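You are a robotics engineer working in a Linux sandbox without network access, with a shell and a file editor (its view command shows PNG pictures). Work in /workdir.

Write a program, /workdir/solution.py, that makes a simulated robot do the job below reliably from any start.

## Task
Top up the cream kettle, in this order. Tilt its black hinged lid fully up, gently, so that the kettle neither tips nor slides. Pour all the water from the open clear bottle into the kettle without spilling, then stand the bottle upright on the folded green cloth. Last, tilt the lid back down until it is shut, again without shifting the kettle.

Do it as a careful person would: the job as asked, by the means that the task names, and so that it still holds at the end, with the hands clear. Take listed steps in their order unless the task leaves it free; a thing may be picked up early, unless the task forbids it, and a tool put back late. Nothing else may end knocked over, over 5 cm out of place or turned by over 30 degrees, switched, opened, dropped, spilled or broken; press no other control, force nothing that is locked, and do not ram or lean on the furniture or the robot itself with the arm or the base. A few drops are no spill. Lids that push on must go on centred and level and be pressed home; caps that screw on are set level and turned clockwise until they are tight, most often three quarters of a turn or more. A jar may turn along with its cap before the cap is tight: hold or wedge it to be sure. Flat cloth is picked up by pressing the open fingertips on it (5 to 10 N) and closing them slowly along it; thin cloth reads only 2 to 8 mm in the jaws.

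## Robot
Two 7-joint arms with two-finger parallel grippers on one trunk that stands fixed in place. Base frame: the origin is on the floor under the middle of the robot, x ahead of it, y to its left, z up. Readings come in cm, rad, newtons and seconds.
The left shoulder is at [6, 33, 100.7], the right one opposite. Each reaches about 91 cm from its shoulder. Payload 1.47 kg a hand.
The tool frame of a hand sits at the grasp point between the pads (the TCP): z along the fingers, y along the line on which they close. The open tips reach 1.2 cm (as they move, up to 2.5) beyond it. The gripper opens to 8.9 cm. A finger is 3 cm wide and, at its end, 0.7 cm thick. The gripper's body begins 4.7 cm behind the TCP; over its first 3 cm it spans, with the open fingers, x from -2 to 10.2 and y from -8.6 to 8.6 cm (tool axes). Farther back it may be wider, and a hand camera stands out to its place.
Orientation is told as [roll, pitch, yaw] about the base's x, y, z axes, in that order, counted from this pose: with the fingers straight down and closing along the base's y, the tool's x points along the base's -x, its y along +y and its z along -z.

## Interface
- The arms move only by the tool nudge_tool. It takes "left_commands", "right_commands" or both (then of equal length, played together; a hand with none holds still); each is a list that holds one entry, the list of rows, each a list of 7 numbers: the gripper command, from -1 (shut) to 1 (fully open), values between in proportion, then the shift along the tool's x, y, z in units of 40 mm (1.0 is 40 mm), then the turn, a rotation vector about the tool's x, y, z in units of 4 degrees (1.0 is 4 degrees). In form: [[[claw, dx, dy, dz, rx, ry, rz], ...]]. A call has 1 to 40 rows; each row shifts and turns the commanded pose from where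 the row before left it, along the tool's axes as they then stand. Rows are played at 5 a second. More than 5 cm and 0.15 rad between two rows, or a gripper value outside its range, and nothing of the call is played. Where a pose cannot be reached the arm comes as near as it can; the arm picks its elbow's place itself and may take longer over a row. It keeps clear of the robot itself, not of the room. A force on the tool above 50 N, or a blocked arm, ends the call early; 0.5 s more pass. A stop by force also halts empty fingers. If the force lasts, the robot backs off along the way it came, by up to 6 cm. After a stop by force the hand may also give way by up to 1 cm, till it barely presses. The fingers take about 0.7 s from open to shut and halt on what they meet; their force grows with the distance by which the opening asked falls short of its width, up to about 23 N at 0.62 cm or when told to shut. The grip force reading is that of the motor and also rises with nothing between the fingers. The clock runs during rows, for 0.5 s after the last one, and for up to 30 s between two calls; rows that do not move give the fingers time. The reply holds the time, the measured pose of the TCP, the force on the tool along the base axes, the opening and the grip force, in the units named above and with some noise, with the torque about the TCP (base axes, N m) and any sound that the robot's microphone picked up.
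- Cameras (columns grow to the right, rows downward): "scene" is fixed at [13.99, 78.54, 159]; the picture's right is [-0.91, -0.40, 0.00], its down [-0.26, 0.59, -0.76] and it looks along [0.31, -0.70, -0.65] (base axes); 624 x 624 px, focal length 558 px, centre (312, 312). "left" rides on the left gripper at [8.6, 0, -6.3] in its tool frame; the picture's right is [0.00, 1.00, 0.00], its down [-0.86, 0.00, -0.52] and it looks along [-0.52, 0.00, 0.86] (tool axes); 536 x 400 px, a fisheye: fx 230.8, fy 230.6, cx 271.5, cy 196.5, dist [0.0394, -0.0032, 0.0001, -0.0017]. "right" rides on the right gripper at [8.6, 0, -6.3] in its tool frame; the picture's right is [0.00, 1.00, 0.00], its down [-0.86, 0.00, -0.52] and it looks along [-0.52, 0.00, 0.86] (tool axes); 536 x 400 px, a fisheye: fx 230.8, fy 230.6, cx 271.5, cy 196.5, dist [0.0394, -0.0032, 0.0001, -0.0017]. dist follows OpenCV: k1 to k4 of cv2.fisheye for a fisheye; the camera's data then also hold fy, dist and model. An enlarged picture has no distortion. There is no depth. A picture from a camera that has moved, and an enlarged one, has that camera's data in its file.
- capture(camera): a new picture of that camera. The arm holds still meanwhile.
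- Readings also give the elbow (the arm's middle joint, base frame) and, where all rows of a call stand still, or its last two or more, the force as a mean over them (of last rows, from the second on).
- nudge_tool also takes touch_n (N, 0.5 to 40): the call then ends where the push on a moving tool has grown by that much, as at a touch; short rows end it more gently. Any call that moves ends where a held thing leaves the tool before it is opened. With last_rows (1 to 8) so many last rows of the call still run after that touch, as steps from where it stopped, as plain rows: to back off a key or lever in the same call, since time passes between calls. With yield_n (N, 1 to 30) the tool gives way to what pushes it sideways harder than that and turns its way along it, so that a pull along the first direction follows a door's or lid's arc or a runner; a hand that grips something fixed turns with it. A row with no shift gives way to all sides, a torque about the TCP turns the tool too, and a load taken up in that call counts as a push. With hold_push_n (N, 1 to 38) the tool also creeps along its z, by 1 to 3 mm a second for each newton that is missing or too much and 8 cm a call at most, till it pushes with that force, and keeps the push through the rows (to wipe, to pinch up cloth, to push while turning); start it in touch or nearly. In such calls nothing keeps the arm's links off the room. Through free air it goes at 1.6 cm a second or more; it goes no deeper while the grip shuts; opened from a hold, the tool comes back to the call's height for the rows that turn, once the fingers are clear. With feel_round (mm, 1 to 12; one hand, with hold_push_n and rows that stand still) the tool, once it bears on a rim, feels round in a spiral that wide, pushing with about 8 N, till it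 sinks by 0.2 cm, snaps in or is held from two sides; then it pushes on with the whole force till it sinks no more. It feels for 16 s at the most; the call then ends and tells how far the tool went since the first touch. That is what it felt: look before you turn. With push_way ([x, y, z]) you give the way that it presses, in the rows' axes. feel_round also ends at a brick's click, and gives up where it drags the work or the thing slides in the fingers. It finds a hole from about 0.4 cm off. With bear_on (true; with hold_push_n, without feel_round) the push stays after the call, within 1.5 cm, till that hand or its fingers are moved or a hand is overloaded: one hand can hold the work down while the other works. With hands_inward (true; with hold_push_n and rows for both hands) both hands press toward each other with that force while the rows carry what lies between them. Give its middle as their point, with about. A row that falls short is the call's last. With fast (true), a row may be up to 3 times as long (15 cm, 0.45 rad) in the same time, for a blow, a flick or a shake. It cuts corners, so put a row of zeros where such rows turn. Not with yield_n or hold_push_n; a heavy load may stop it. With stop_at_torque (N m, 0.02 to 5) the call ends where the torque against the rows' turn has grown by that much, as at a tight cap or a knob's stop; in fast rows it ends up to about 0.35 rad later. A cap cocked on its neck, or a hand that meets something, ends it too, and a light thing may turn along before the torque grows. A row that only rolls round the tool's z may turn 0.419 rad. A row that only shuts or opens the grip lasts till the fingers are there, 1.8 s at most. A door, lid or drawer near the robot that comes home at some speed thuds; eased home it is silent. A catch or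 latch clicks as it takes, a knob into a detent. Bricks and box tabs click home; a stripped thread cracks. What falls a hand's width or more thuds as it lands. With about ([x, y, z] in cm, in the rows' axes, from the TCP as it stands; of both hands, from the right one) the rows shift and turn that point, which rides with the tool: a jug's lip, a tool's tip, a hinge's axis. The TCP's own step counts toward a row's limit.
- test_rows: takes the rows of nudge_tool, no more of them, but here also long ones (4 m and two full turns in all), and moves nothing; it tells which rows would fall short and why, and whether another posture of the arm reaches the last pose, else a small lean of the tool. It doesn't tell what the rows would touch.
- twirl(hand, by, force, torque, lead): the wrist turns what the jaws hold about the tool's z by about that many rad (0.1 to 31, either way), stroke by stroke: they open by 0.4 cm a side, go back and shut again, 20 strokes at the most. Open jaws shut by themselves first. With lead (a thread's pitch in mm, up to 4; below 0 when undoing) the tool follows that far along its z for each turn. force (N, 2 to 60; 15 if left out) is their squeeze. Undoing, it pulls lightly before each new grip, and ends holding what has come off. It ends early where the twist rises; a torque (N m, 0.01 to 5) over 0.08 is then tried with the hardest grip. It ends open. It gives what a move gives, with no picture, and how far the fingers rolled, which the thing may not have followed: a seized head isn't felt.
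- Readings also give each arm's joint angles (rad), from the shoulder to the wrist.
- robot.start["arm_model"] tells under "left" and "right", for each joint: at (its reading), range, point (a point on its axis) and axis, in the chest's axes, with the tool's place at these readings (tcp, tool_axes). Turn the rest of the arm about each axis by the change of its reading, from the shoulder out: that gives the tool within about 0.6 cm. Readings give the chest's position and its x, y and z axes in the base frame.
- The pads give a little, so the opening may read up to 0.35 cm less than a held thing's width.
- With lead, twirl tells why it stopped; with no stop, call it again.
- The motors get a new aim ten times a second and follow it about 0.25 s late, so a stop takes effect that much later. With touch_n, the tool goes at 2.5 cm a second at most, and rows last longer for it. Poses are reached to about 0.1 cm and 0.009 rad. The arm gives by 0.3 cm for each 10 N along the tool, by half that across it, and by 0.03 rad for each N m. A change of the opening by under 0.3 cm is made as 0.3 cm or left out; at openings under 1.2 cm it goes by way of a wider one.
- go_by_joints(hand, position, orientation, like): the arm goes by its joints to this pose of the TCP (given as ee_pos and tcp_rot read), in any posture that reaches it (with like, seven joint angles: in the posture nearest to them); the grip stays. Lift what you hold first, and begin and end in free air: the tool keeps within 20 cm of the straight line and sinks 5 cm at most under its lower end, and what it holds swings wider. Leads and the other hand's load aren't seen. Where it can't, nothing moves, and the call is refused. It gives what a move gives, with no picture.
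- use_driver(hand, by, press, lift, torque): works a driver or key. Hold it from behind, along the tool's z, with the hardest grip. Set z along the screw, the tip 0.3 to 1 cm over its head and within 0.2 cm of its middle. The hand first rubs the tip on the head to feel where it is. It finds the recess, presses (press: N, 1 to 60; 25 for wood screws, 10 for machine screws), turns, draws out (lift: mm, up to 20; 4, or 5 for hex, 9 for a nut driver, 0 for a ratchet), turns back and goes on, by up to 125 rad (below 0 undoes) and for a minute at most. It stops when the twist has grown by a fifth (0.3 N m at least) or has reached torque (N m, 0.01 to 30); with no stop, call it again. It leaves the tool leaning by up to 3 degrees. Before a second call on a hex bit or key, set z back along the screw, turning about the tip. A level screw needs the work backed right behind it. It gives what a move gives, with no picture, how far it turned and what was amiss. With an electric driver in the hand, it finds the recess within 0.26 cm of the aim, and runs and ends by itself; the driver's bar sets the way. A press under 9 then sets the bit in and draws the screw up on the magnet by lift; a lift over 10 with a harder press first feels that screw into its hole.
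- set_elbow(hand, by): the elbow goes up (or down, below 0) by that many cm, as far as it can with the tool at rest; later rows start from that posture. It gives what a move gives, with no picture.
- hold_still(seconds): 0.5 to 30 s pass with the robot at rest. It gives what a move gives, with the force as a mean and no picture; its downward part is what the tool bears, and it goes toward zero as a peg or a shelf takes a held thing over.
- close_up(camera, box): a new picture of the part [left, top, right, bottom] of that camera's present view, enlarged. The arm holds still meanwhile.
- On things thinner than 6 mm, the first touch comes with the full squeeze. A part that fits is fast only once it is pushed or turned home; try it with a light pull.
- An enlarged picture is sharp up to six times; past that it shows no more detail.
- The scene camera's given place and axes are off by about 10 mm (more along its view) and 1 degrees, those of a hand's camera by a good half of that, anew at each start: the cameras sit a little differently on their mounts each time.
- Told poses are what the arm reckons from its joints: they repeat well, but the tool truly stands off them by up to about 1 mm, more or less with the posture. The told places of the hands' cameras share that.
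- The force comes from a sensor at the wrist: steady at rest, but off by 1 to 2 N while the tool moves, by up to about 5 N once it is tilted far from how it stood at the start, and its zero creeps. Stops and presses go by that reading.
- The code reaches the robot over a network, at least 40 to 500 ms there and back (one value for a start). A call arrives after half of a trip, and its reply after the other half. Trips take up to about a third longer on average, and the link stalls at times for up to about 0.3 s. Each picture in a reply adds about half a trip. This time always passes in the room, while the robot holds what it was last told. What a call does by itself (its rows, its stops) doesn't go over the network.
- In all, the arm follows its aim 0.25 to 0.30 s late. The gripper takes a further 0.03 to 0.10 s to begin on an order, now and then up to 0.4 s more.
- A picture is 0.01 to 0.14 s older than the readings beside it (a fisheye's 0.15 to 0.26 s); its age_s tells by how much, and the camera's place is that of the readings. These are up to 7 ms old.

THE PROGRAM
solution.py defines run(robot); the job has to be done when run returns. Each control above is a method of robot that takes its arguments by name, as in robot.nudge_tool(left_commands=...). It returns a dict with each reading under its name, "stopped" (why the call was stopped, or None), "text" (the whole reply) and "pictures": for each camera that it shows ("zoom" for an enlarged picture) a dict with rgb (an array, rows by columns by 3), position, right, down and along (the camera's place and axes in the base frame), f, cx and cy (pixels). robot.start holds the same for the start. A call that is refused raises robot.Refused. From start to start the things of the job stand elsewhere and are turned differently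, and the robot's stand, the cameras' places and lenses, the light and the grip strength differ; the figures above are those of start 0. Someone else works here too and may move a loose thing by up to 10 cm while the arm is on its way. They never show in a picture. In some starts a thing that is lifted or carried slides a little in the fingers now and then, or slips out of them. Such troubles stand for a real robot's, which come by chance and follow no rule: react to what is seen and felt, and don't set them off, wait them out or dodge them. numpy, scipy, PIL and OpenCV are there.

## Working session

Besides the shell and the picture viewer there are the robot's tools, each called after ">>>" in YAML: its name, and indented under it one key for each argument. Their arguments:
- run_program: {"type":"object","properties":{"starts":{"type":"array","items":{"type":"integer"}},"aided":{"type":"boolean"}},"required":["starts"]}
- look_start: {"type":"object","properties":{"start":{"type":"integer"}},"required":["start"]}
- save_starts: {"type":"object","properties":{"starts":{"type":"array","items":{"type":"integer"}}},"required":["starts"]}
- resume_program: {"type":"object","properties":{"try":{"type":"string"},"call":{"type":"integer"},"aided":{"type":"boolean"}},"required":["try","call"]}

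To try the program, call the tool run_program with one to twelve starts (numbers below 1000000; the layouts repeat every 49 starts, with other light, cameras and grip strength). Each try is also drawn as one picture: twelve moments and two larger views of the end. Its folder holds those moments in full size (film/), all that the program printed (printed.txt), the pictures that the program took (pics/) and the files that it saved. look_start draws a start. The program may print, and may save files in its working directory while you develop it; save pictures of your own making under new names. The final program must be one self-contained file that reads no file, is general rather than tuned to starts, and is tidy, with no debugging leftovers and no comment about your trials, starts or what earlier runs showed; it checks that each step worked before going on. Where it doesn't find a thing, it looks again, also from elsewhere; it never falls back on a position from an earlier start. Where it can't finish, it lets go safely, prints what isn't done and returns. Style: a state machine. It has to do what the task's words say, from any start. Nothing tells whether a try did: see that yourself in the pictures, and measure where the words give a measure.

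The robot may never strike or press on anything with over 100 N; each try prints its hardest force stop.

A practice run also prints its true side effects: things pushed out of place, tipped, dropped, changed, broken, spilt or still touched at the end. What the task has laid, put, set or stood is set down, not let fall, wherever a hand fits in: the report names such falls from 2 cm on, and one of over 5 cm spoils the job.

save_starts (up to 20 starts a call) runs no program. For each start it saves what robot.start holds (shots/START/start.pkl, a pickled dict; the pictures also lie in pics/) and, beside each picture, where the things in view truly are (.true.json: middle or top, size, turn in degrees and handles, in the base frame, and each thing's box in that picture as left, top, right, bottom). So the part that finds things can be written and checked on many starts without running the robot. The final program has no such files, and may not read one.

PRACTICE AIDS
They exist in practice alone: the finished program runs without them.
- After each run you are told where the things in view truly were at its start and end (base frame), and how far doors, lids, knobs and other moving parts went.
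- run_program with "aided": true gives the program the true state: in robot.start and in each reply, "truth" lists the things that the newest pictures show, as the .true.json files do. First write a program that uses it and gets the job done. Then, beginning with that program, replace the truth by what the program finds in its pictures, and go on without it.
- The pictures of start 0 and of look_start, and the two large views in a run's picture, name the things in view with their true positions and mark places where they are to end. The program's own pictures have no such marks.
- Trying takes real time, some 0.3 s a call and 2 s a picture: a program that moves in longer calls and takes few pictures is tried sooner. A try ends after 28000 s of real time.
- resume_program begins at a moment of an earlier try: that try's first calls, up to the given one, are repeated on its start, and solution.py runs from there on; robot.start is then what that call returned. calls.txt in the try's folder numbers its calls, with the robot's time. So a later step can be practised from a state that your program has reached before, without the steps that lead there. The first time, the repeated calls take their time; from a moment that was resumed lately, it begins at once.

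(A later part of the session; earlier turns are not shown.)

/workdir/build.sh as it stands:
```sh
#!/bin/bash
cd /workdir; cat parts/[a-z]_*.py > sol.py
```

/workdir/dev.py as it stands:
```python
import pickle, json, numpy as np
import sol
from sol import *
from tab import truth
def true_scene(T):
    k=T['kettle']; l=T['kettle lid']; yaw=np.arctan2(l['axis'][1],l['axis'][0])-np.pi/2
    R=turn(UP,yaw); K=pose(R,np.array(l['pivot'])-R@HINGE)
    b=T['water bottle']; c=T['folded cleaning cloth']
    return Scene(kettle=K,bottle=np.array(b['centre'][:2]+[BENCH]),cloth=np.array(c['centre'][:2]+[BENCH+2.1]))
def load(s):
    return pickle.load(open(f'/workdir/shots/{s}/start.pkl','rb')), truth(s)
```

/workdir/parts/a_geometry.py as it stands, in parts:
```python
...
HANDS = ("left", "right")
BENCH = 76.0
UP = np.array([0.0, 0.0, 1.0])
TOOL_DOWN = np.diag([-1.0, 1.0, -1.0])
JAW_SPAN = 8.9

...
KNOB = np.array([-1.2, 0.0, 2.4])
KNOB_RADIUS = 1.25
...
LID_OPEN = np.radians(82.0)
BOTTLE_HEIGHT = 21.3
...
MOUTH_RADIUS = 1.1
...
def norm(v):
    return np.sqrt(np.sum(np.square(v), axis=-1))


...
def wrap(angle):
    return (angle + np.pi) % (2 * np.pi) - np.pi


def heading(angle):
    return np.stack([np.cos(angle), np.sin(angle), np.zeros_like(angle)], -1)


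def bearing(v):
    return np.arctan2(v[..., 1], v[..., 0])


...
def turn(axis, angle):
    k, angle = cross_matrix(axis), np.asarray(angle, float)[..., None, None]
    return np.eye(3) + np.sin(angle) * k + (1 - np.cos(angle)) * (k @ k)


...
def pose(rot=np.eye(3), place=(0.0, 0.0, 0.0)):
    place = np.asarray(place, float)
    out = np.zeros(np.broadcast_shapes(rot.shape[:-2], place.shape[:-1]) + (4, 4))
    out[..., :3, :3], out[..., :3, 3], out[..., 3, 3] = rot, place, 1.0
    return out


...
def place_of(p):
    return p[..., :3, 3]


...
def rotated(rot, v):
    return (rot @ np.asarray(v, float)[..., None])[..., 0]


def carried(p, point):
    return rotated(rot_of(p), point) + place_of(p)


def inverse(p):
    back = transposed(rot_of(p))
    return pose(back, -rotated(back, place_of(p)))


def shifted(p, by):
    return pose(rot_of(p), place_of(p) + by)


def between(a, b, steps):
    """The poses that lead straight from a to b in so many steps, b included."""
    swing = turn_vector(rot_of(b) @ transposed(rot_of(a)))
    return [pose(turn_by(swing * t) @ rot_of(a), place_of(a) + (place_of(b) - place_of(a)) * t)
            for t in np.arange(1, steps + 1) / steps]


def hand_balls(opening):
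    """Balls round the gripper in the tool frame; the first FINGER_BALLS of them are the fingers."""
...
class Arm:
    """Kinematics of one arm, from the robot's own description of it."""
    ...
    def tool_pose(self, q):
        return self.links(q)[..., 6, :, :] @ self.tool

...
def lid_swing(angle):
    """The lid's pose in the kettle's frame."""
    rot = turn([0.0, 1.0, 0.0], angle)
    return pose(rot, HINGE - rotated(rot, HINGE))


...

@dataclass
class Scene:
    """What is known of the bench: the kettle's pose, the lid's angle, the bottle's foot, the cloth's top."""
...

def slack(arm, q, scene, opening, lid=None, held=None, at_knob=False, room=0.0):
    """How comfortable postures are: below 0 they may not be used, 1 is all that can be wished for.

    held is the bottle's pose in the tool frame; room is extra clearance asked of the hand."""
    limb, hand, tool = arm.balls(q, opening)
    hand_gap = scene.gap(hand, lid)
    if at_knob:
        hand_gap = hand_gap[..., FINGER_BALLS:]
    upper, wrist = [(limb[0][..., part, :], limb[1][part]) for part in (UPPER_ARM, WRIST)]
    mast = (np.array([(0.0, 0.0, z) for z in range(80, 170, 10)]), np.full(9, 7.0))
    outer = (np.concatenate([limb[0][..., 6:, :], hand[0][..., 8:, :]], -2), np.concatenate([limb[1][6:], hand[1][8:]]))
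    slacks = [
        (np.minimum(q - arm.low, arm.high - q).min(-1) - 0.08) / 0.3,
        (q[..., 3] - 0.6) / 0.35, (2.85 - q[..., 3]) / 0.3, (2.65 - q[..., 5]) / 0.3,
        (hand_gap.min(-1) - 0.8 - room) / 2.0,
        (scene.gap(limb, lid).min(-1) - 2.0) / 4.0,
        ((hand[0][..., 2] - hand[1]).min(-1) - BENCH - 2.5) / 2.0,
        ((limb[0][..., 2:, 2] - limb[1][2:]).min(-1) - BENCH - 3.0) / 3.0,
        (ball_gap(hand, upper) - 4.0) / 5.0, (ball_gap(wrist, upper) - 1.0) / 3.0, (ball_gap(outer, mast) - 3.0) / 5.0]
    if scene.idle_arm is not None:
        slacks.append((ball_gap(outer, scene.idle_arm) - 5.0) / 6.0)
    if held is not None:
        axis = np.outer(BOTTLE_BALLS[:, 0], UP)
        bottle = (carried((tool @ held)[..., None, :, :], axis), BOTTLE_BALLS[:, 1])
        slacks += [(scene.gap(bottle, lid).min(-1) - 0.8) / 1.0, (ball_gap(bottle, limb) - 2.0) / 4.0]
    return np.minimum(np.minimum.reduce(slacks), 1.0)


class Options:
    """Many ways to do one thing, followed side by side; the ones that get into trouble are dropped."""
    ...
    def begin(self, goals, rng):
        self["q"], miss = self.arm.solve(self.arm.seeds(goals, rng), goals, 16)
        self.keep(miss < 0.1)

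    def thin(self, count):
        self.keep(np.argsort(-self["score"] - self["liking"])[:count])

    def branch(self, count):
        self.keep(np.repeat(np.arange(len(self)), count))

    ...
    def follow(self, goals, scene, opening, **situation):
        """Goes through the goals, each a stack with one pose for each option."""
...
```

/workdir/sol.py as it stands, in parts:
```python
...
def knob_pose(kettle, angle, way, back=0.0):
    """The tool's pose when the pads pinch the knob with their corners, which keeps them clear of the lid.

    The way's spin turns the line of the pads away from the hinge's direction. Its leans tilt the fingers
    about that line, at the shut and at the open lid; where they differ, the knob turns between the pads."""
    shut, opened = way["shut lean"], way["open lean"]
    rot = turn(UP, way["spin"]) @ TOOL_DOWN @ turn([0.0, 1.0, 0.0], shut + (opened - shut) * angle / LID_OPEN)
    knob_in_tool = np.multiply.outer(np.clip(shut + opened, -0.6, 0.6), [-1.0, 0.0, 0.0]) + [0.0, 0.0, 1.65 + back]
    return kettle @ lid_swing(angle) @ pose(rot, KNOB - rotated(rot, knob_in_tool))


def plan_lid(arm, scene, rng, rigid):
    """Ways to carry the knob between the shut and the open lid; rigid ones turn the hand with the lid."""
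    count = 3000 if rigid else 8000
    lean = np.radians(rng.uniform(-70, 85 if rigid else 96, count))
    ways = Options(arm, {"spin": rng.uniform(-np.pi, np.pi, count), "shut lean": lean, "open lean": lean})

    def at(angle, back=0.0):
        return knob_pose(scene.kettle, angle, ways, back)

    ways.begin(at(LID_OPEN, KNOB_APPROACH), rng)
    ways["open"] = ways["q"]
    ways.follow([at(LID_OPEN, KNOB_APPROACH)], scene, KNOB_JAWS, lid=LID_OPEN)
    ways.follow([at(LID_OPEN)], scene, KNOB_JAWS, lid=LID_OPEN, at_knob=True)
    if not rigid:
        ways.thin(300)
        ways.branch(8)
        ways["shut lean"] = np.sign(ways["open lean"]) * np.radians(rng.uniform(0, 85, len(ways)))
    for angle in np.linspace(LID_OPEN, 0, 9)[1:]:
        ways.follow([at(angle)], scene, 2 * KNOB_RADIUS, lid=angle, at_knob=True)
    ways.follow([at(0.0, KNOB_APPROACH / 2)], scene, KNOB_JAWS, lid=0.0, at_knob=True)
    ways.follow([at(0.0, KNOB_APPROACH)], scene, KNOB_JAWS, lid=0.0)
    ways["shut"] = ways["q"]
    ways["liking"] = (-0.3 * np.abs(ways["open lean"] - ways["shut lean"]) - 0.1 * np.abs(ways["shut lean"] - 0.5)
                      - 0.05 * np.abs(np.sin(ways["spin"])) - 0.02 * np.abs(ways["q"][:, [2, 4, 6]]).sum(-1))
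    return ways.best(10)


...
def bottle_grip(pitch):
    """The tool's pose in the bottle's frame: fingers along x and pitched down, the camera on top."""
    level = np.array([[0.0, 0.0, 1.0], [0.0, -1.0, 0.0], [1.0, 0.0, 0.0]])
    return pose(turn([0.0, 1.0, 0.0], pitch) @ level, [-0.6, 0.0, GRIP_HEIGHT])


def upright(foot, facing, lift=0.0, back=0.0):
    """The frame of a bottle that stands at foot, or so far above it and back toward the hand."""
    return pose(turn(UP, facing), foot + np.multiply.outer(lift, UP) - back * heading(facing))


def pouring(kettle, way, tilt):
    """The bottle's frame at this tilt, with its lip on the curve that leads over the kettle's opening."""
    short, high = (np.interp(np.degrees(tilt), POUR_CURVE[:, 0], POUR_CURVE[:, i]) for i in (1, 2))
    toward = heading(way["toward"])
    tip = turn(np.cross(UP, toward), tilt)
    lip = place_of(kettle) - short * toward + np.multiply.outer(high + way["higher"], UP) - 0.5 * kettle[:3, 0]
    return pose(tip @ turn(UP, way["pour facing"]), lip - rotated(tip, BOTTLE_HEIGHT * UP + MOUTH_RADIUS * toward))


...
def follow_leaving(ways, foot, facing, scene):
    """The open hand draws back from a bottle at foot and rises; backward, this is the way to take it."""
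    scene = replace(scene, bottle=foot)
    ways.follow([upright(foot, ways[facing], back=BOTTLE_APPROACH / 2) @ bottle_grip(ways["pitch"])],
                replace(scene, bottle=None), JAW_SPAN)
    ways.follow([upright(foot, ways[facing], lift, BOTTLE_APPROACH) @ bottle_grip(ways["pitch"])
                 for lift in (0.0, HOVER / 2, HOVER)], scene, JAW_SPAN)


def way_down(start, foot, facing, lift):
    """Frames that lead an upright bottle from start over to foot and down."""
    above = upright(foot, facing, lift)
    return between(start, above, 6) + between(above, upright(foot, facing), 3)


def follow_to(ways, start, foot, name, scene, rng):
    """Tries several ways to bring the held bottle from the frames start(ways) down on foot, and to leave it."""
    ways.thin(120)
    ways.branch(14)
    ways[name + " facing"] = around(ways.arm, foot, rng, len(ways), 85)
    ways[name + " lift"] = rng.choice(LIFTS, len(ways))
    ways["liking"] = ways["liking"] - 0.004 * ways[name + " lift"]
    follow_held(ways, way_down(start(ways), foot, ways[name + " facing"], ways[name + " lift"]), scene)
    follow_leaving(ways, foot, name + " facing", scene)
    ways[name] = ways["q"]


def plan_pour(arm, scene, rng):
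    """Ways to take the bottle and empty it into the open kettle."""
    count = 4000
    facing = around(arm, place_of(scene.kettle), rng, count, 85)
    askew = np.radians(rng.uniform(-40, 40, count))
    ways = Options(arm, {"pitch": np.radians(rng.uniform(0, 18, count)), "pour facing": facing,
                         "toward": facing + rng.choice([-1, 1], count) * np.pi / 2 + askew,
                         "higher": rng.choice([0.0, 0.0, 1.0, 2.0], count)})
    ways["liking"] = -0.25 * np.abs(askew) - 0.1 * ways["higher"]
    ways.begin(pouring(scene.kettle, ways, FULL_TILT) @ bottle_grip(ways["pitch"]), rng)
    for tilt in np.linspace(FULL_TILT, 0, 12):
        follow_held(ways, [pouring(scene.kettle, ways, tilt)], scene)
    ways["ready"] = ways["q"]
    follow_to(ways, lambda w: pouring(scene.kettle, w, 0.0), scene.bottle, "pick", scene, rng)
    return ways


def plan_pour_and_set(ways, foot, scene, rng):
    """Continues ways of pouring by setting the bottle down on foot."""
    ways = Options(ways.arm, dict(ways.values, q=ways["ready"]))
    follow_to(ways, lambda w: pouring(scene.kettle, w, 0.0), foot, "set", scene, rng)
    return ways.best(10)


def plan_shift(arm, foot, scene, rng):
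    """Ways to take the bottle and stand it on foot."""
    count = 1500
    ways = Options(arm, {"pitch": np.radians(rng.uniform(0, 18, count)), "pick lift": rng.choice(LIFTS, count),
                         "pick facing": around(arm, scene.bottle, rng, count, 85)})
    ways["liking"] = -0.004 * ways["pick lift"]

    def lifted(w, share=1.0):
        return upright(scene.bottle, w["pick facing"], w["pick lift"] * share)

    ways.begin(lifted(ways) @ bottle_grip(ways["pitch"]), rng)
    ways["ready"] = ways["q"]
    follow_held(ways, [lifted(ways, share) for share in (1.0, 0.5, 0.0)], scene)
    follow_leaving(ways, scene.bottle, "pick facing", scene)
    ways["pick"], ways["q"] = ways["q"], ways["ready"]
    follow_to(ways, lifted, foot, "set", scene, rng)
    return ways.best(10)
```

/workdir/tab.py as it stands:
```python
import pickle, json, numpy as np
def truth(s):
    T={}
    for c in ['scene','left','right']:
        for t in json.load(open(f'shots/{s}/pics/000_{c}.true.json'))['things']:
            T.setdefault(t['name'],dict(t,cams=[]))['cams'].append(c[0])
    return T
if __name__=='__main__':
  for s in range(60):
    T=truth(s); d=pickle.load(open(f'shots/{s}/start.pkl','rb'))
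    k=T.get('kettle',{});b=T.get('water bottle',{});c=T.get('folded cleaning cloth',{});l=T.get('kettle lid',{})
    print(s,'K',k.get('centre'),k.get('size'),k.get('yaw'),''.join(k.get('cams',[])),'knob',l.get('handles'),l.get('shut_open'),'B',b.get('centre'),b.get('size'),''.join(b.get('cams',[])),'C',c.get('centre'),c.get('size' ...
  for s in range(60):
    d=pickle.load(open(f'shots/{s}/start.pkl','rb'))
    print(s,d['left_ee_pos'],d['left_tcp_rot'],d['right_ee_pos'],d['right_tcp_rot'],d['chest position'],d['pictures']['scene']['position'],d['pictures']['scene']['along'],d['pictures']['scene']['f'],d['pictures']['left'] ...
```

View /workdir/view/a.png

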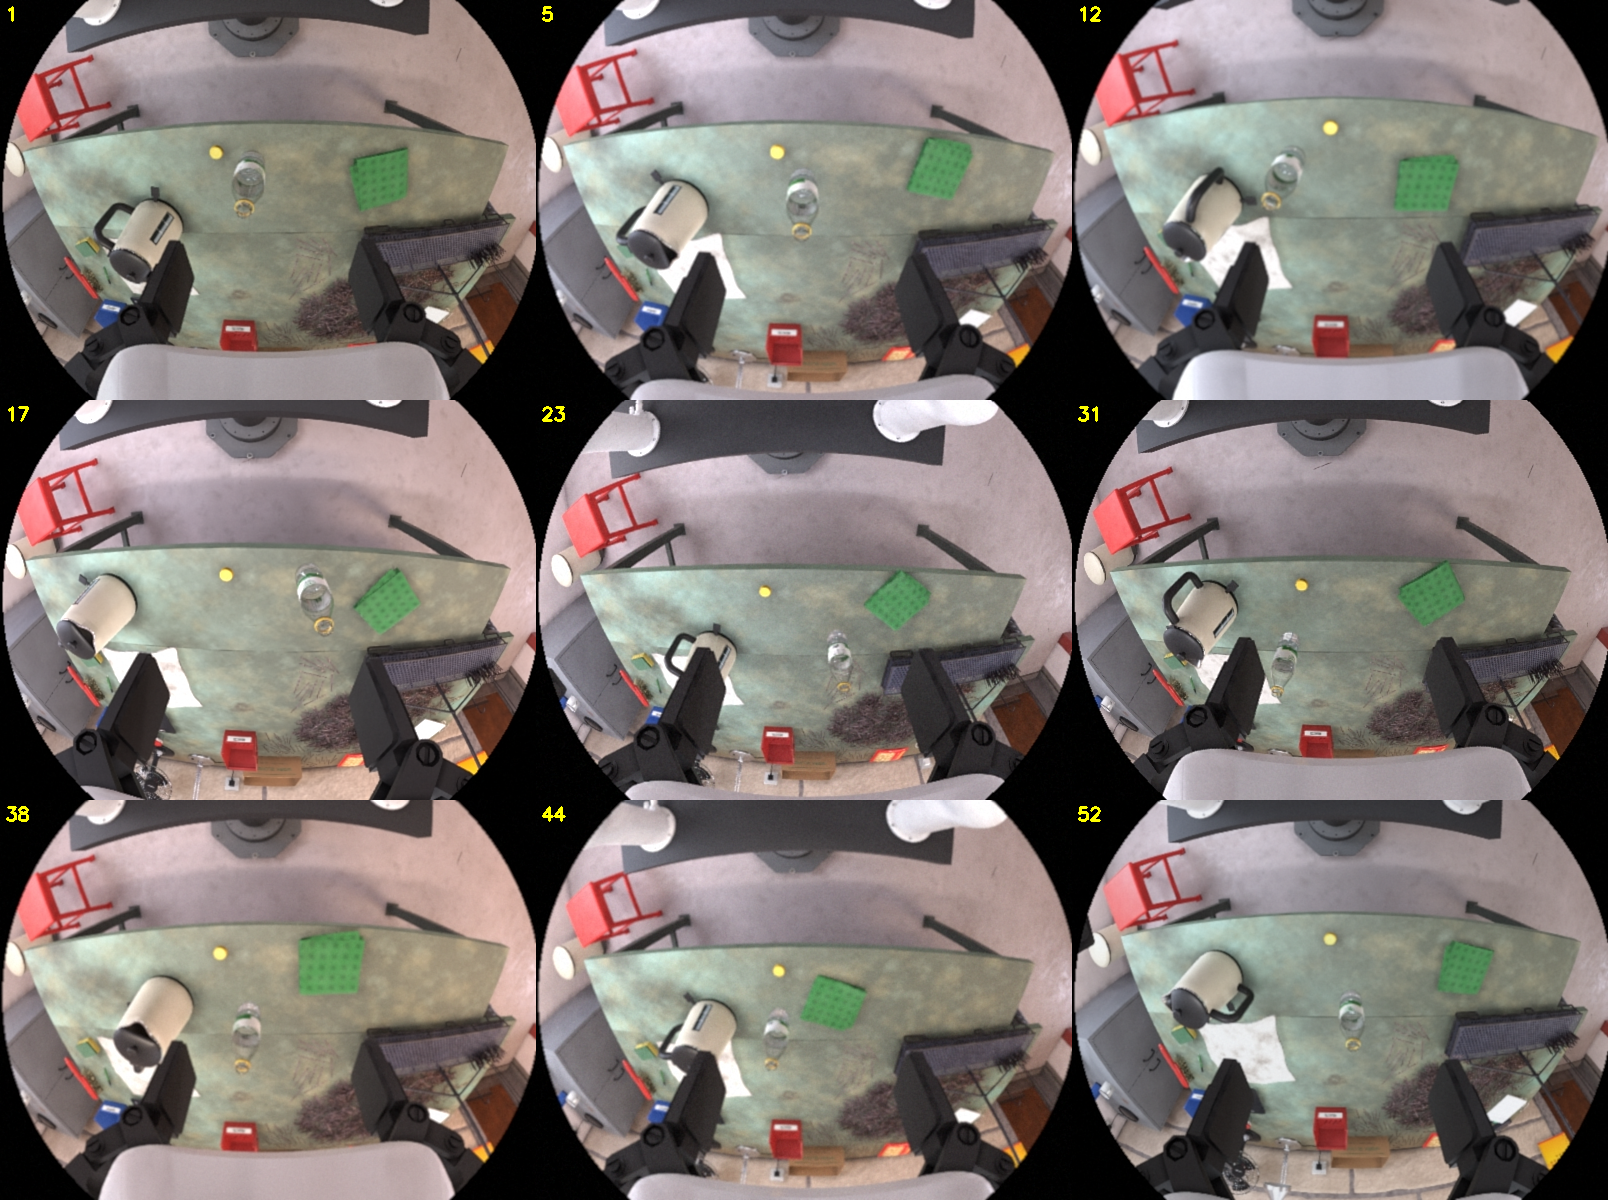

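```bash
cd /workdir; python - <<'EOF'
import re
p='parts/a_geometry.py'; s=open(p).read()
s=s.replace('''def slack(arm, q, scene, opening, lid=None, held=None, at_knob=False, room=0.0):
    """How comfortable postures are: below 0 they may not be used, 1 is all that can be wished for.

    held is the bottle's pose in the tool frame; room is extra clearance asked of the hand."""''','''def slack(arm, q, scene, opening, lid=None, held=None, at_knob=False, floor=BENCH + 2.5):
    """How comfortable postures are: below 0 they may not be used, 1 is all that can be wished for.

    held is the bottle's pose in the tool frame; floor is the height that hand and forearm keep above."""''')
s=s.replace('''        (hand_gap.min(-1) - 0.8 - room) / 2.0,''','''        (hand_gap.min(-1) - 0.8) / 2.0,''')
s=s.replace('''        ((hand[0][..., 2] - hand[1]).min(-1) - BENCH - 2.5) / 2.0,
        ((limb[0][..., 2:, 2] - limb[1][2:]).min(-1) - BENCH - 3.0) / 3.0,
''','''        (lowest(hand) - floor) / 2.0, (lowest(limb) - floor) / 3.0,
''')
s=s.replace('''@dataclass
class Scene:''','''def lowest(balls):
    """The height of the lowest ball among those that reach out over the bench."""
    points, radii = balls
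    return (points[..., 2] - radii + 3.0 * np.maximum(BENCH_FRONT - points[..., 0] - radii, 0)).min(-1)


@dataclass
class Scene:''')
s=s.replace("BENCH = 76.0\n","BENCH = 76.0\nBENCH_FRONT = 37.0\nAIRWAY = 108.5\n")
open(p,'w').write(s)
EOF
cat > parts/b_plans.py <<'EOF'


# ------------------------------------------------------------------------------------------------
# Planning the way through the air
# ------------------------------------------------------------------------------------------------

def hovering(arm, tool):
    """The pose above this one, a little nearer to the shoulder, at which the hand is up in the airway."""
    balls = hand_balls(JAW_SPAN)
    low = (carried(tool[..., None, :, :], balls[:, :3])[..., 2] - balls[:, 3]).min(-1)
    rise = np.maximum(AIRWAY + 2.5 - low, 1.0)
    return shifted(tool, rise[..., None] * (UP - 0.15 * heading(bearing(place_of(tool) - arm.shoulder))))


def plan_route(arm, start, goal, scene, rng):
    """Postures that lead the empty hand through the airway from start to goal, or None."""
    steps = np.linspace(0, 1, 10)[1:, None, None]
    ends = [min(0.0, slack(arm, q, scene, JAW_SPAN, floor=AIRWAY)) for q in (start, goal)]
    allowed = np.interp(np.arange(1, 28), [0, 4, 23, 27], [ends[0] - 0.05, 0.0, 0.0, ends[1] - 0.05])[:, None]
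    raised = np.array([0.0, -0.2, 0.0, 0.0, 0.0, 0.0, 0.0])
    for count, spread in ((1, 0.0), (60, 0.2), (150, 0.4), (400, 0.7), (400, 1.0)):
        stray = (rng.normal(0, 1, (count, 7)) + rng.normal(0, 0.5, (2, count, 7)) + 3 * raised) * spread
        vias = np.clip(start + (goal - start) * np.array([1 / 3, 2 / 3])[:, None, None] + stray, arm.low, arm.high)
        stops = [np.tile(start, (count, 1)), vias[0], vias[1], np.tile(goal, (count, 1))]
        path = np.concatenate([a + (b - a) * steps for a, b in zip(stops, stops[1:])])
        ease = (slack(arm, path, scene, JAW_SPAN, floor=AIRWAY) - allowed).min(0)
        reach = place_of(arm.tool_pose(path))[..., 0].max(0)
        limit = max(60.0, *(place_of(arm.tool_pose(q))[0] + 3.0 for q in (start, goal)))
        length = sum(norm(b - a) for a, b in zip(stops, stops[1:]))
        usable = (ease >= 0) & (reach <= limit)
        if usable.any():
            best = np.argmax(np.where(usable, np.minimum(ease, 0.4) - 0.2 * length, -np.inf))
            return [stop[best] for stop in stops[1:]] if spread else [goal]
    return None


# ------------------------------------------------------------------------------------------------
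# Planning the lid's swing
# ------------------------------------------------------------------------------------------------

KNOB_JAWS = 5.0
KNOB_APPROACH = 6.0


def knob_pose(kettle, angle, way, back=0.0):
    """The tool's pose when the pads pinch the knob with their corners, which keeps them clear of the lid.

    The way's spin turns the line of the pads away from the hinge's direction. Its leans tilt the fingers
    about that line, at the shut and at the open lid; where they differ, the knob turns between the pads."""
    shut, opened = way["shut lean"], way["open lean"]
    rot = turn(UP, way["spin"]) @ TOOL_DOWN @ turn([0.0, 1.0, 0.0], shut + (opened - shut) * angle / LID_OPEN)
    knob_in_tool = np.multiply.outer(np.clip(shut + opened, -0.6, 0.6), [-1.0, 0.0, 0.0]) + [0.0, 0.0, 1.65 + back]
    return kettle @ lid_swing(angle) @ pose(rot, KNOB - rotated(rot, knob_in_tool))


def plan_lid(arm, scene, rng, rigid):
    """Ways to carry the knob between the shut and the open lid; rigid ones turn the hand with the lid."""
    count = 3000 if rigid else 8000
    lean = np.radians(rng.uniform(-70, 85 if rigid else 96, count))
    ways = Options(arm, {"spin": rng.uniform(-np.pi, np.pi, count), "shut lean": lean, "open lean": lean})

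    def at(angle, back=0.0):
        return knob_pose(scene.kettle, angle, ways, back)

    def follow_off(angle, name):
        ways["on knob"] = ways["q"]
        ways.follow([at(angle, KNOB_APPROACH / 2)], scene, KNOB_JAWS, lid=angle, at_knob=True)
        off = at(angle, KNOB_APPROACH)
        ways.follow([off] + between(off, hovering(arm, off), 2), scene, KNOB_JAWS, lid=angle)
        ways[name], ways["q"] = ways["q"], ways["on knob"]

    ways.begin(at(LID_OPEN), rng)
    ways.follow([at(LID_OPEN)], scene, KNOB_JAWS, lid=LID_OPEN, at_knob=True)
    follow_off(LID_OPEN, "open")
    if not rigid:
        ways.thin(300)
        ways.branch(8)
        ways["shut lean"] = np.sign(ways["open lean"]) * np.radians(rng.uniform(0, 85, len(ways)))
    for angle in np.linspace(LID_OPEN, 0, 9)[1:]:
        ways.follow([at(angle)], scene, 2 * KNOB_RADIUS, lid=angle, at_knob=True)
    follow_off(0.0, "shut")
    ways["liking"] = (-0.3 * np.abs(ways["open lean"] - ways["shut lean"]) - 0.1 * np.abs(ways["shut lean"] - 0.5)
                      - 0.05 * np.abs(np.sin(ways["spin"])) - 0.02 * np.abs(ways["q"][:, [2, 4, 6]]).sum(-1))
    return ways.best(10)


# ------------------------------------------------------------------------------------------------
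# Planning with the bottle
# ------------------------------------------------------------------------------------------------

GRIP_HEIGHT = 9.5
GRIP_JAWS = 6.4
BOTTLE_APPROACH = 9.0
LIFTS = np.array([8.0, 14.0, 24.0, 34.0])
FULL_TILT = np.radians(130.0)
# Tilt in degrees; how far the lip stands short of the kettle's axis; how high it stands over the hinge.
POUR_CURVE = np.array([(0, 11.0, 28.0), (20, 6.5, 22.0), (35, 4.0, 17.0), (45, 3.0, 13.5), (60, 2.5, 9.0), (75, 2.2, 6.0),
                       (90, 1.8, 4.2), (110, 1.2, 3.6), (130, 0.6, 3.6), (150, 0.0, 3.8)])


def bottle_grip(pitch):
    """The tool's pose in the bottle's frame: fingers along x and pitched down, the camera on top."""
    level = np.array([[0.0, 0.0, 1.0], [0.0, -1.0, 0.0], [1.0, 0.0, 0.0]])
    return pose(turn([0.0, 1.0, 0.0], pitch) @ level, [-0.6, 0.0, GRIP_HEIGHT])


def upright(foot, facing, lift=0.0, back=0.0):
    """The frame of a bottle that stands at foot, or so far above it and back toward the hand."""
    return pose(turn(UP, facing), foot + np.multiply.outer(lift, UP) - back * heading(facing))


def pouring(kettle, way, tilt):
    """The bottle's frame at this tilt, with its lip on the curve that leads over the kettle's opening."""
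    short, high = (np.interp(np.degrees(tilt), POUR_CURVE[:, 0], POUR_CURVE[:, i]) for i in (1, 2))
    toward = heading(way["toward"])
    tip = turn(np.cross(UP, toward), tilt)
    lip = place_of(kettle) - short * toward + np.multiply.outer(high + way["higher"], UP) - 0.5 * kettle[:3, 0]
    return pose(tip @ turn(UP, way["pour facing"]), lip - rotated(tip, BOTTLE_HEIGHT * UP + MOUTH_RADIUS * toward))


def around(arm, place, rng, count, spread):
    return bearing(place - arm.shoulder) + np.radians(rng.uniform(-spread, spread, count))


def follow_held(ways, frames, scene):
    grip = bottle_grip(ways["pitch"])
    ways.follow([frame @ grip for frame in frames], replace(scene, bottle=None), GRIP_JAWS, held=inverse(grip))


def beside(foot, facing, pitch, back=BOTTLE_APPROACH):
    """The tool's pose when the open hand has drawn back from a bottle at foot."""
    return upright(foot, facing, back=back) @ bottle_grip(pitch)


def follow_leaving(ways, foot, facing, scene):
    """The open hand draws back from a bottle at foot and rises; backward, this is the way to take it."""
    ways.follow([beside(foot, ways[facing], ways["pitch"], BOTTLE_APPROACH / 2)], replace(scene, bottle=None), JAW_SPAN)
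    off = beside(foot, ways[facing], ways["pitch"])
    ways.follow([off] + between(off, hovering(ways.arm, off), 4), replace(scene, bottle=foot), JAW_SPAN)


def way_down(start, foot, facing, lift):
    """Frames that lead an upright bottle from start over to foot and down."""
    above = upright(foot, facing, lift)
    return between(start, above, 6) + between(above, upright(foot, facing), 3)


def follow_to(ways, start, foot, name, scene, rng):
    """Tries several ways to bring the held bottle from the frames start(ways) down on foot, and to leave it."""
    ways.thin(120)
    ways.branch(14)
    ways[name + " facing"] = around(ways.arm, foot, rng, len(ways), 85)
    ways[name + " lift"] = rng.choice(LIFTS, len(ways))
    ways["liking"] = ways["liking"] - 0.004 * ways[name + " lift"] - 0.1 * np.abs(ways[name + " facing"]) ** 2
    follow_held(ways, way_down(start(ways), foot, ways[name + " facing"], ways[name + " lift"]), scene)
    follow_leaving(ways, foot, name + " facing", scene)
    ways[name] = ways["q"]


def plan_pour(arm, scene, rng):
    """Ways to take the bottle and empty it into the open kettle."""
    count = 4000
    facing = around(arm, place_of(scene.kettle), rng, count, 85)
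    forward = np.radians(rng.uniform(-15, 65, count))
    ways = Options(arm, {"pitch": np.radians(rng.uniform(0, 20, count)), "pour facing": facing,
                         "toward": facing + rng.choice([-1, 1], count) * (np.pi / 2 - forward),
                         "higher": rng.choice([0.0, 0.0, 1.0, 2.0], count)})
    ways["liking"] = -0.2 * np.abs(forward) - 0.1 * ways["higher"]
    ways.begin(pouring(scene.kettle, ways, FULL_TILT) @ bottle_grip(ways["pitch"]), rng)
    for tilt in np.linspace(FULL_TILT, 0, 12):
        follow_held(ways, [pouring(scene.kettle, ways, tilt)], scene)
    ways["ready"] = ways["q"]
    follow_to(ways, lambda w: pouring(scene.kettle, w, 0.0), scene.bottle, "pick", scene, rng)
    return ways


def plan_pour_and_set(ways, foot, scene, rng):
    """Continues ways of pouring by setting the bottle down on foot."""
    ways = Options(ways.arm, dict(ways.values, q=ways["ready"]))
    follow_to(ways, lambda w: pouring(scene.kettle, w, 0.0), foot, "set", scene, rng)
    return ways.best(10)


def plan_shift(arm, foot, scene, rng):
    """Ways to take the bottle and stand it on foot."""
    count = 1500
    ways = Options(arm, {"pitch": np.radians(rng.uniform(0, 20, count)), "pick lift": rng.choice(LIFTS, count),
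                         "pick facing": around(arm, scene.bottle, rng, count, 85)})
    ways["liking"] = -0.004 * ways["pick lift"] - 0.1 * np.abs(ways["pick facing"]) ** 2

    def lifted(w, share=1.0):
        return upright(scene.bottle, w["pick facing"], w["pick lift"] * share)

    ways.begin(lifted(ways) @ bottle_grip(ways["pitch"]), rng)
    ways["ready"] = ways["q"]
    follow_held(ways, [lifted(ways, share) for share in (1.0, 0.5, 0.0)], scene)
    follow_leaving(ways, scene.bottle, "pick facing", scene)
    ways["pick"], ways["q"] = ways["q"], ways["ready"]
    follow_to(ways, lifted, foot, "set", scene, rng)
    return ways.best(10)
EOF
./build.sh; cat > t.py <<'EOF'
from dev import *
import time,sys
D=np.degrees
def sh(w): return f"{w[0]['score']:.2f}" if w else ' -  '
for s in range(int(sys.argv[1]),49,2):
    d,T=load(s); sc=true_scene(T); rng=np.random.default_rng(0); t=time.time(); out=''
    for h in HANDS: out+=' '+sh(plan_lid(Arm(h,d),sc,rng,True))
    sc.lid=LID_OPEN
    for h in HANDS:
        a=Arm(h,d); w=plan_pour(a,sc,rng)
        c=plan_pour_and_set(w,sc.cloth,sc,rng); b=plan_pour_and_set(w,sc.bottle,sc,rng)
        out+=f" | {h[0]} cl {sh(c)} bk {sh(b)}"
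        y=c or b
        if y: y=y[0]; out+=f" p{D(y['pitch']):2.0f} f{D(y['pour facing']):4.0f} t{D(wrap(y['toward']-y['pour facing'])):4.0f} h{y['higher']:.0f}"
        else: out+=' '*19
    print(f"{s:2d}",place_of(sc.kettle)[:2].round(0),f"{T['kettle']['yaw']:4.0f}",out,round(time.time()-t))
EOF
export OMP_NUM_THREADS=1 OPENBLAS_NUM_THREADS=1; python t.py 0 > o0.txt & python t.py 1 > o1.txt; wait; sort -n o0.txt o1.txt
```

```text
 0 [ 69. -17.]  116  0.11 1.00 | l cl  -   bk  -                      | r cl 0.57 bk 0.51 p 7 f  95 t -79 h2 5
 1 [ 68. -26.] -133  1.00 1.00 | l cl 0.66 bk 0.38 p17 f -43 t -80 h0 | r cl 0.43 bk 0.28 p15 f -22 t -94 h2 8
 2 [ 71. -33.]  163   -   0.95 | l cl  -   bk  -                      | r cl  -   bk 0.01 p14 f -62 t -29 h2 3
 3 [ 58. -34.]   69  0.38 1.00 | l cl  -   bk  -                      | r cl 0.43 bk 0.45 p19 f  67 t -83 h1 5
 4 [ 60. -23.]   56  1.00 1.00 | l cl 0.58 bk 0.58 p15 f -55 t  91 h0 | r cl  -   bk 0.44 p14 f -49 t  91 h0 8
 5 [ 63. -28.]  -92   -   1.00 | l cl 0.98 bk 0.96 p18 f -34 t -80 h0 | r cl 0.55 bk 0.69 p 7 f -79 t  74 h0 11
 6 [ 69. -44.]   29   -   0.62 | l cl  -   bk  -                      | r cl 0.95 bk 0.94 p12 f -72 t  88 h0 6
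 7 [ 57. -26.] -172  1.00 1.00 | l cl 0.53 bk 0.64 p17 f -62 t -93 h0 | r cl 0.13 bk 0.13 p 6 f -55 t -25 h2 5
 8 [ 69. -36.] -110   -   1.00 | l cl 0.26 bk 0.26 p 7 f -11 t -91 h0 | r cl 0.24 bk 0.25 p14 f  -7 t -85 h0 6
 9 [ 68. -26.]   89  0.16 1.00 | l cl  -   bk  -                      | r cl 0.31 bk  -   p18 f  91 t -93 h1 3
10 [67. -8.]  -72   -   1.00 | l cl 0.98 bk 0.98 p18 f  11 t -81 h0 | r cl 0.78 bk 0.78 p17 f -61 t  86 h2 10
11 [68. -1.]  -73  0.31 1.00 | l cl 0.98 bk 1.00 p15 f -16 t -74 h0 | r cl 0.64 bk 0.84 p17 f   7 t -74 h0 8
12 [ 72. -33.]  150   -   1.00 | l cl  -   bk  -                      | r cl  -   bk  -                      3
13 [ 56. -28.] -148  1.00 0.89 | l cl 0.89 bk 0.89 p19 f -56 t -88 h0 | r cl 0.07 bk 0.07 p18 f -45 t -99 h0 6
14 [ 80. -20.]  168   -   0.88 | l cl  -   bk  -                      | r cl  -   bk  -                      2
15 [68. -8.] -171  0.98 1.00 | l cl 0.13 bk 0.13 p17 f -46 t -93 h0 | r cl  -   bk  -                      4
16 [ 65. -36.]  176   -   1.00 | l cl  -   bk  -                      | r cl 0.12 bk 0.12 p 1 f -61 t -30 h2 3
17 [ 60. -34.]  -68   -   1.00 | l cl 1.00 bk 1.00 p17 f -51 t -80 h0 | r cl  -   bk 0.95 p20 f -58 t  71 h0 9
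18 [ 75. -22.]  -54   -   1.00 | l cl 1.00 bk 1.00 p12 f -19 t -81 h0 | r cl  -   bk 1.00 p14 f -65 t  85 h1 10
19 [ 61. -38.]  -97   -   1.00 | l cl 0.94 bk 0.94 p12 f -33 t -81 h0 | r cl  -   bk 0.87 p20 f -58 t  53 h0 10
20 [ 61. -26.]  -81   -   1.00 | l cl 0.96 bk 0.87 p12 f -27 t -81 h0 | r cl 0.59 bk 0.83 p 5 f -42 t  56 h0 10
21 [ 75. -18.]  176  0.16 0.79 | l cl  -   bk  -                      | r cl  -   bk 0.03 p14 f -50 t -29 h2 2
22 [77. -5.]  163   -   1.00 | l cl  -   bk  -                      | r cl  -   bk  -                      3
23 [ 76. -20.] -137  0.98 1.00 | l cl 0.64 bk 0.74 p13 f -25 t -92 h0 | r cl 0.10 bk 0.10 p 4 f -17 t -28 h2 5
24 [ 71. -22.]  177   -   1.00 | l cl  -   bk  -                      | r cl 0.07 bk 0.01 p 9 f -51 t -27 h2 3
25 [ 56. -27.]  -20   -   1.00 | l cl 1.00 bk 1.00 p18 f -20 t -80 h0 | r cl 0.93 bk 1.00 p 9 f -53 t  67 h0 10
26 [75. -7.] -109  1.00 1.00 | l cl 0.96 bk 0.85 p17 f -30 t -77 h0 | r cl 0.35 bk 0.35 p17 f   8 t -97 h0 8
27 [ 64. -36.]   40  0.35 1.00 | l cl 0.77 bk 0.64 p15 f -71 t  95 h1 | r cl 1.00 bk 1.00 p19 f -15 t  79 h0 8
28 [ 55. -25.]  -54   -   1.00 | l cl 1.00 bk 1.00 p18 f -37 t -80 h0 | r cl 0.92 bk 1.00 p 9 f -52 t  79 h0 13
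29 [ 65. -29.]  131   -   1.00 | l cl  -   bk  -                      | r cl 0.03 bk 0.03 p16 f  59 t  86 h1 3
30 [ 66. -20.]  173  0.59 0.94 | l cl  -   bk  -                      | r cl 0.07 bk 0.15 p 2 f -59 t -26 h1 3
31 [ 64. -28.] -172  1.00 1.00 | l cl 0.15 bk 0.15 p19 f -47 t -96 h0 | r cl 0.31 bk 0.31 p 5 f -47 t -26 h2 3
32 [ 60. -19.]   37  1.00 0.53 | l cl 0.70 bk 0.69 p12 f  37 t -94 h0 | r cl 0.95 bk 0.95 p 9 f -47 t  79 h0 9
33 [ 79. -19.]  -99   -   1.00 | l cl 0.99 bk 0.94 p15 f  -7 t -87 h1 | r cl  -   bk 0.76 p17 f   9 t -92 h0 8
34 [ 66. -30.]  124   -   1.00 | l cl  -   bk  -                      | r cl  -   bk  -                      4
35 [ 69. -31.] -139  0.57 1.00 | l cl 0.71 bk 0.71 p13 f -27 t -95 h1 | r cl 0.21 bk 0.25 p 2 f -12 t -27 h2 7
36 [ 73. -26.]  136   -   1.00 | l cl  -   bk  -                      | r cl  -   bk  -                      3
37 [ 68. -24.] -100   -   1.00 | l cl 0.98 bk 0.99 p14 f -16 t -81 h0 | r cl 0.68 bk 0.68 p17 f   6 t -92 h0 8
38 [ 61. -22.]  -26   -   1.00 | l cl 0.90 bk 1.00 p19 f -21 t -90 h0 | r cl 1.00 bk 1.00 p17 f -52 t  81 h0 11
39 [ 57. -34.]  -49   -   1.00 | l cl 1.00 bk 1.00 p14 f -26 t -81 h0 | r cl 1.00 bk 1.00 p17 f -65 t  81 h0 10
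40 [ 67. -36.]  -12   -    -   | l cl 0.69 bk 0.69 p 7 f -11 t -91 h0 | r cl 1.00 bk 1.00 p10 f -75 t  74 h0 9
41 [ 59. -31.]   34  1.00 1.00 | l cl 0.74 bk 0.74 p14 f -84 t 100 h2 | r cl 0.35 bk 0.35 p18 f  79 t -79 h0 6
42 [ 67. -16.]  -63   -   1.00 | l cl 0.97 bk 1.00 p14 f  -4 t -83 h0 | r cl 0.78 bk 0.52 p14 f -52 t  86 h2 10
43 [ 48. -15.]   20  1.00 0.55 | l cl 0.91 bk 0.75 p12 f -78 t  87 h0 | r cl  -   bk 0.66 p19 f -45 t  78 h0 8
44 [ 65. -22.]  -86   -   1.00 | l cl 1.00 bk 1.00 p17 f -43 t -77 h0 | r cl 0.95 bk 0.95 p13 f -71 t  81 h2 11
45 [ 60. -28.] -109  0.29 1.00 | l cl 0.98 bk 0.97 p15 f -36 t -74 h0 | r cl 0.93 bk 0.93 p20 f -35 t -83 h2 9
46 [ 72. -19.]  -60   -   1.00 | l cl 0.97 bk 0.98 p18 f -25 t -80 h0 | r cl  -   bk 1.00 p13 f -71 t  89 h0 10
47 [ 77. -25.]  163   -   0.91 | l cl  -   bk  -                      | r cl  -   bk  -                      4
48 [ 67. -25.]  -91   -   1.00 | l cl 0.97 bk 0.98 p18 f -31 t -80 h0 | r cl 0.66 bk 0.66 p17 f   5 t -92 h0 8
```

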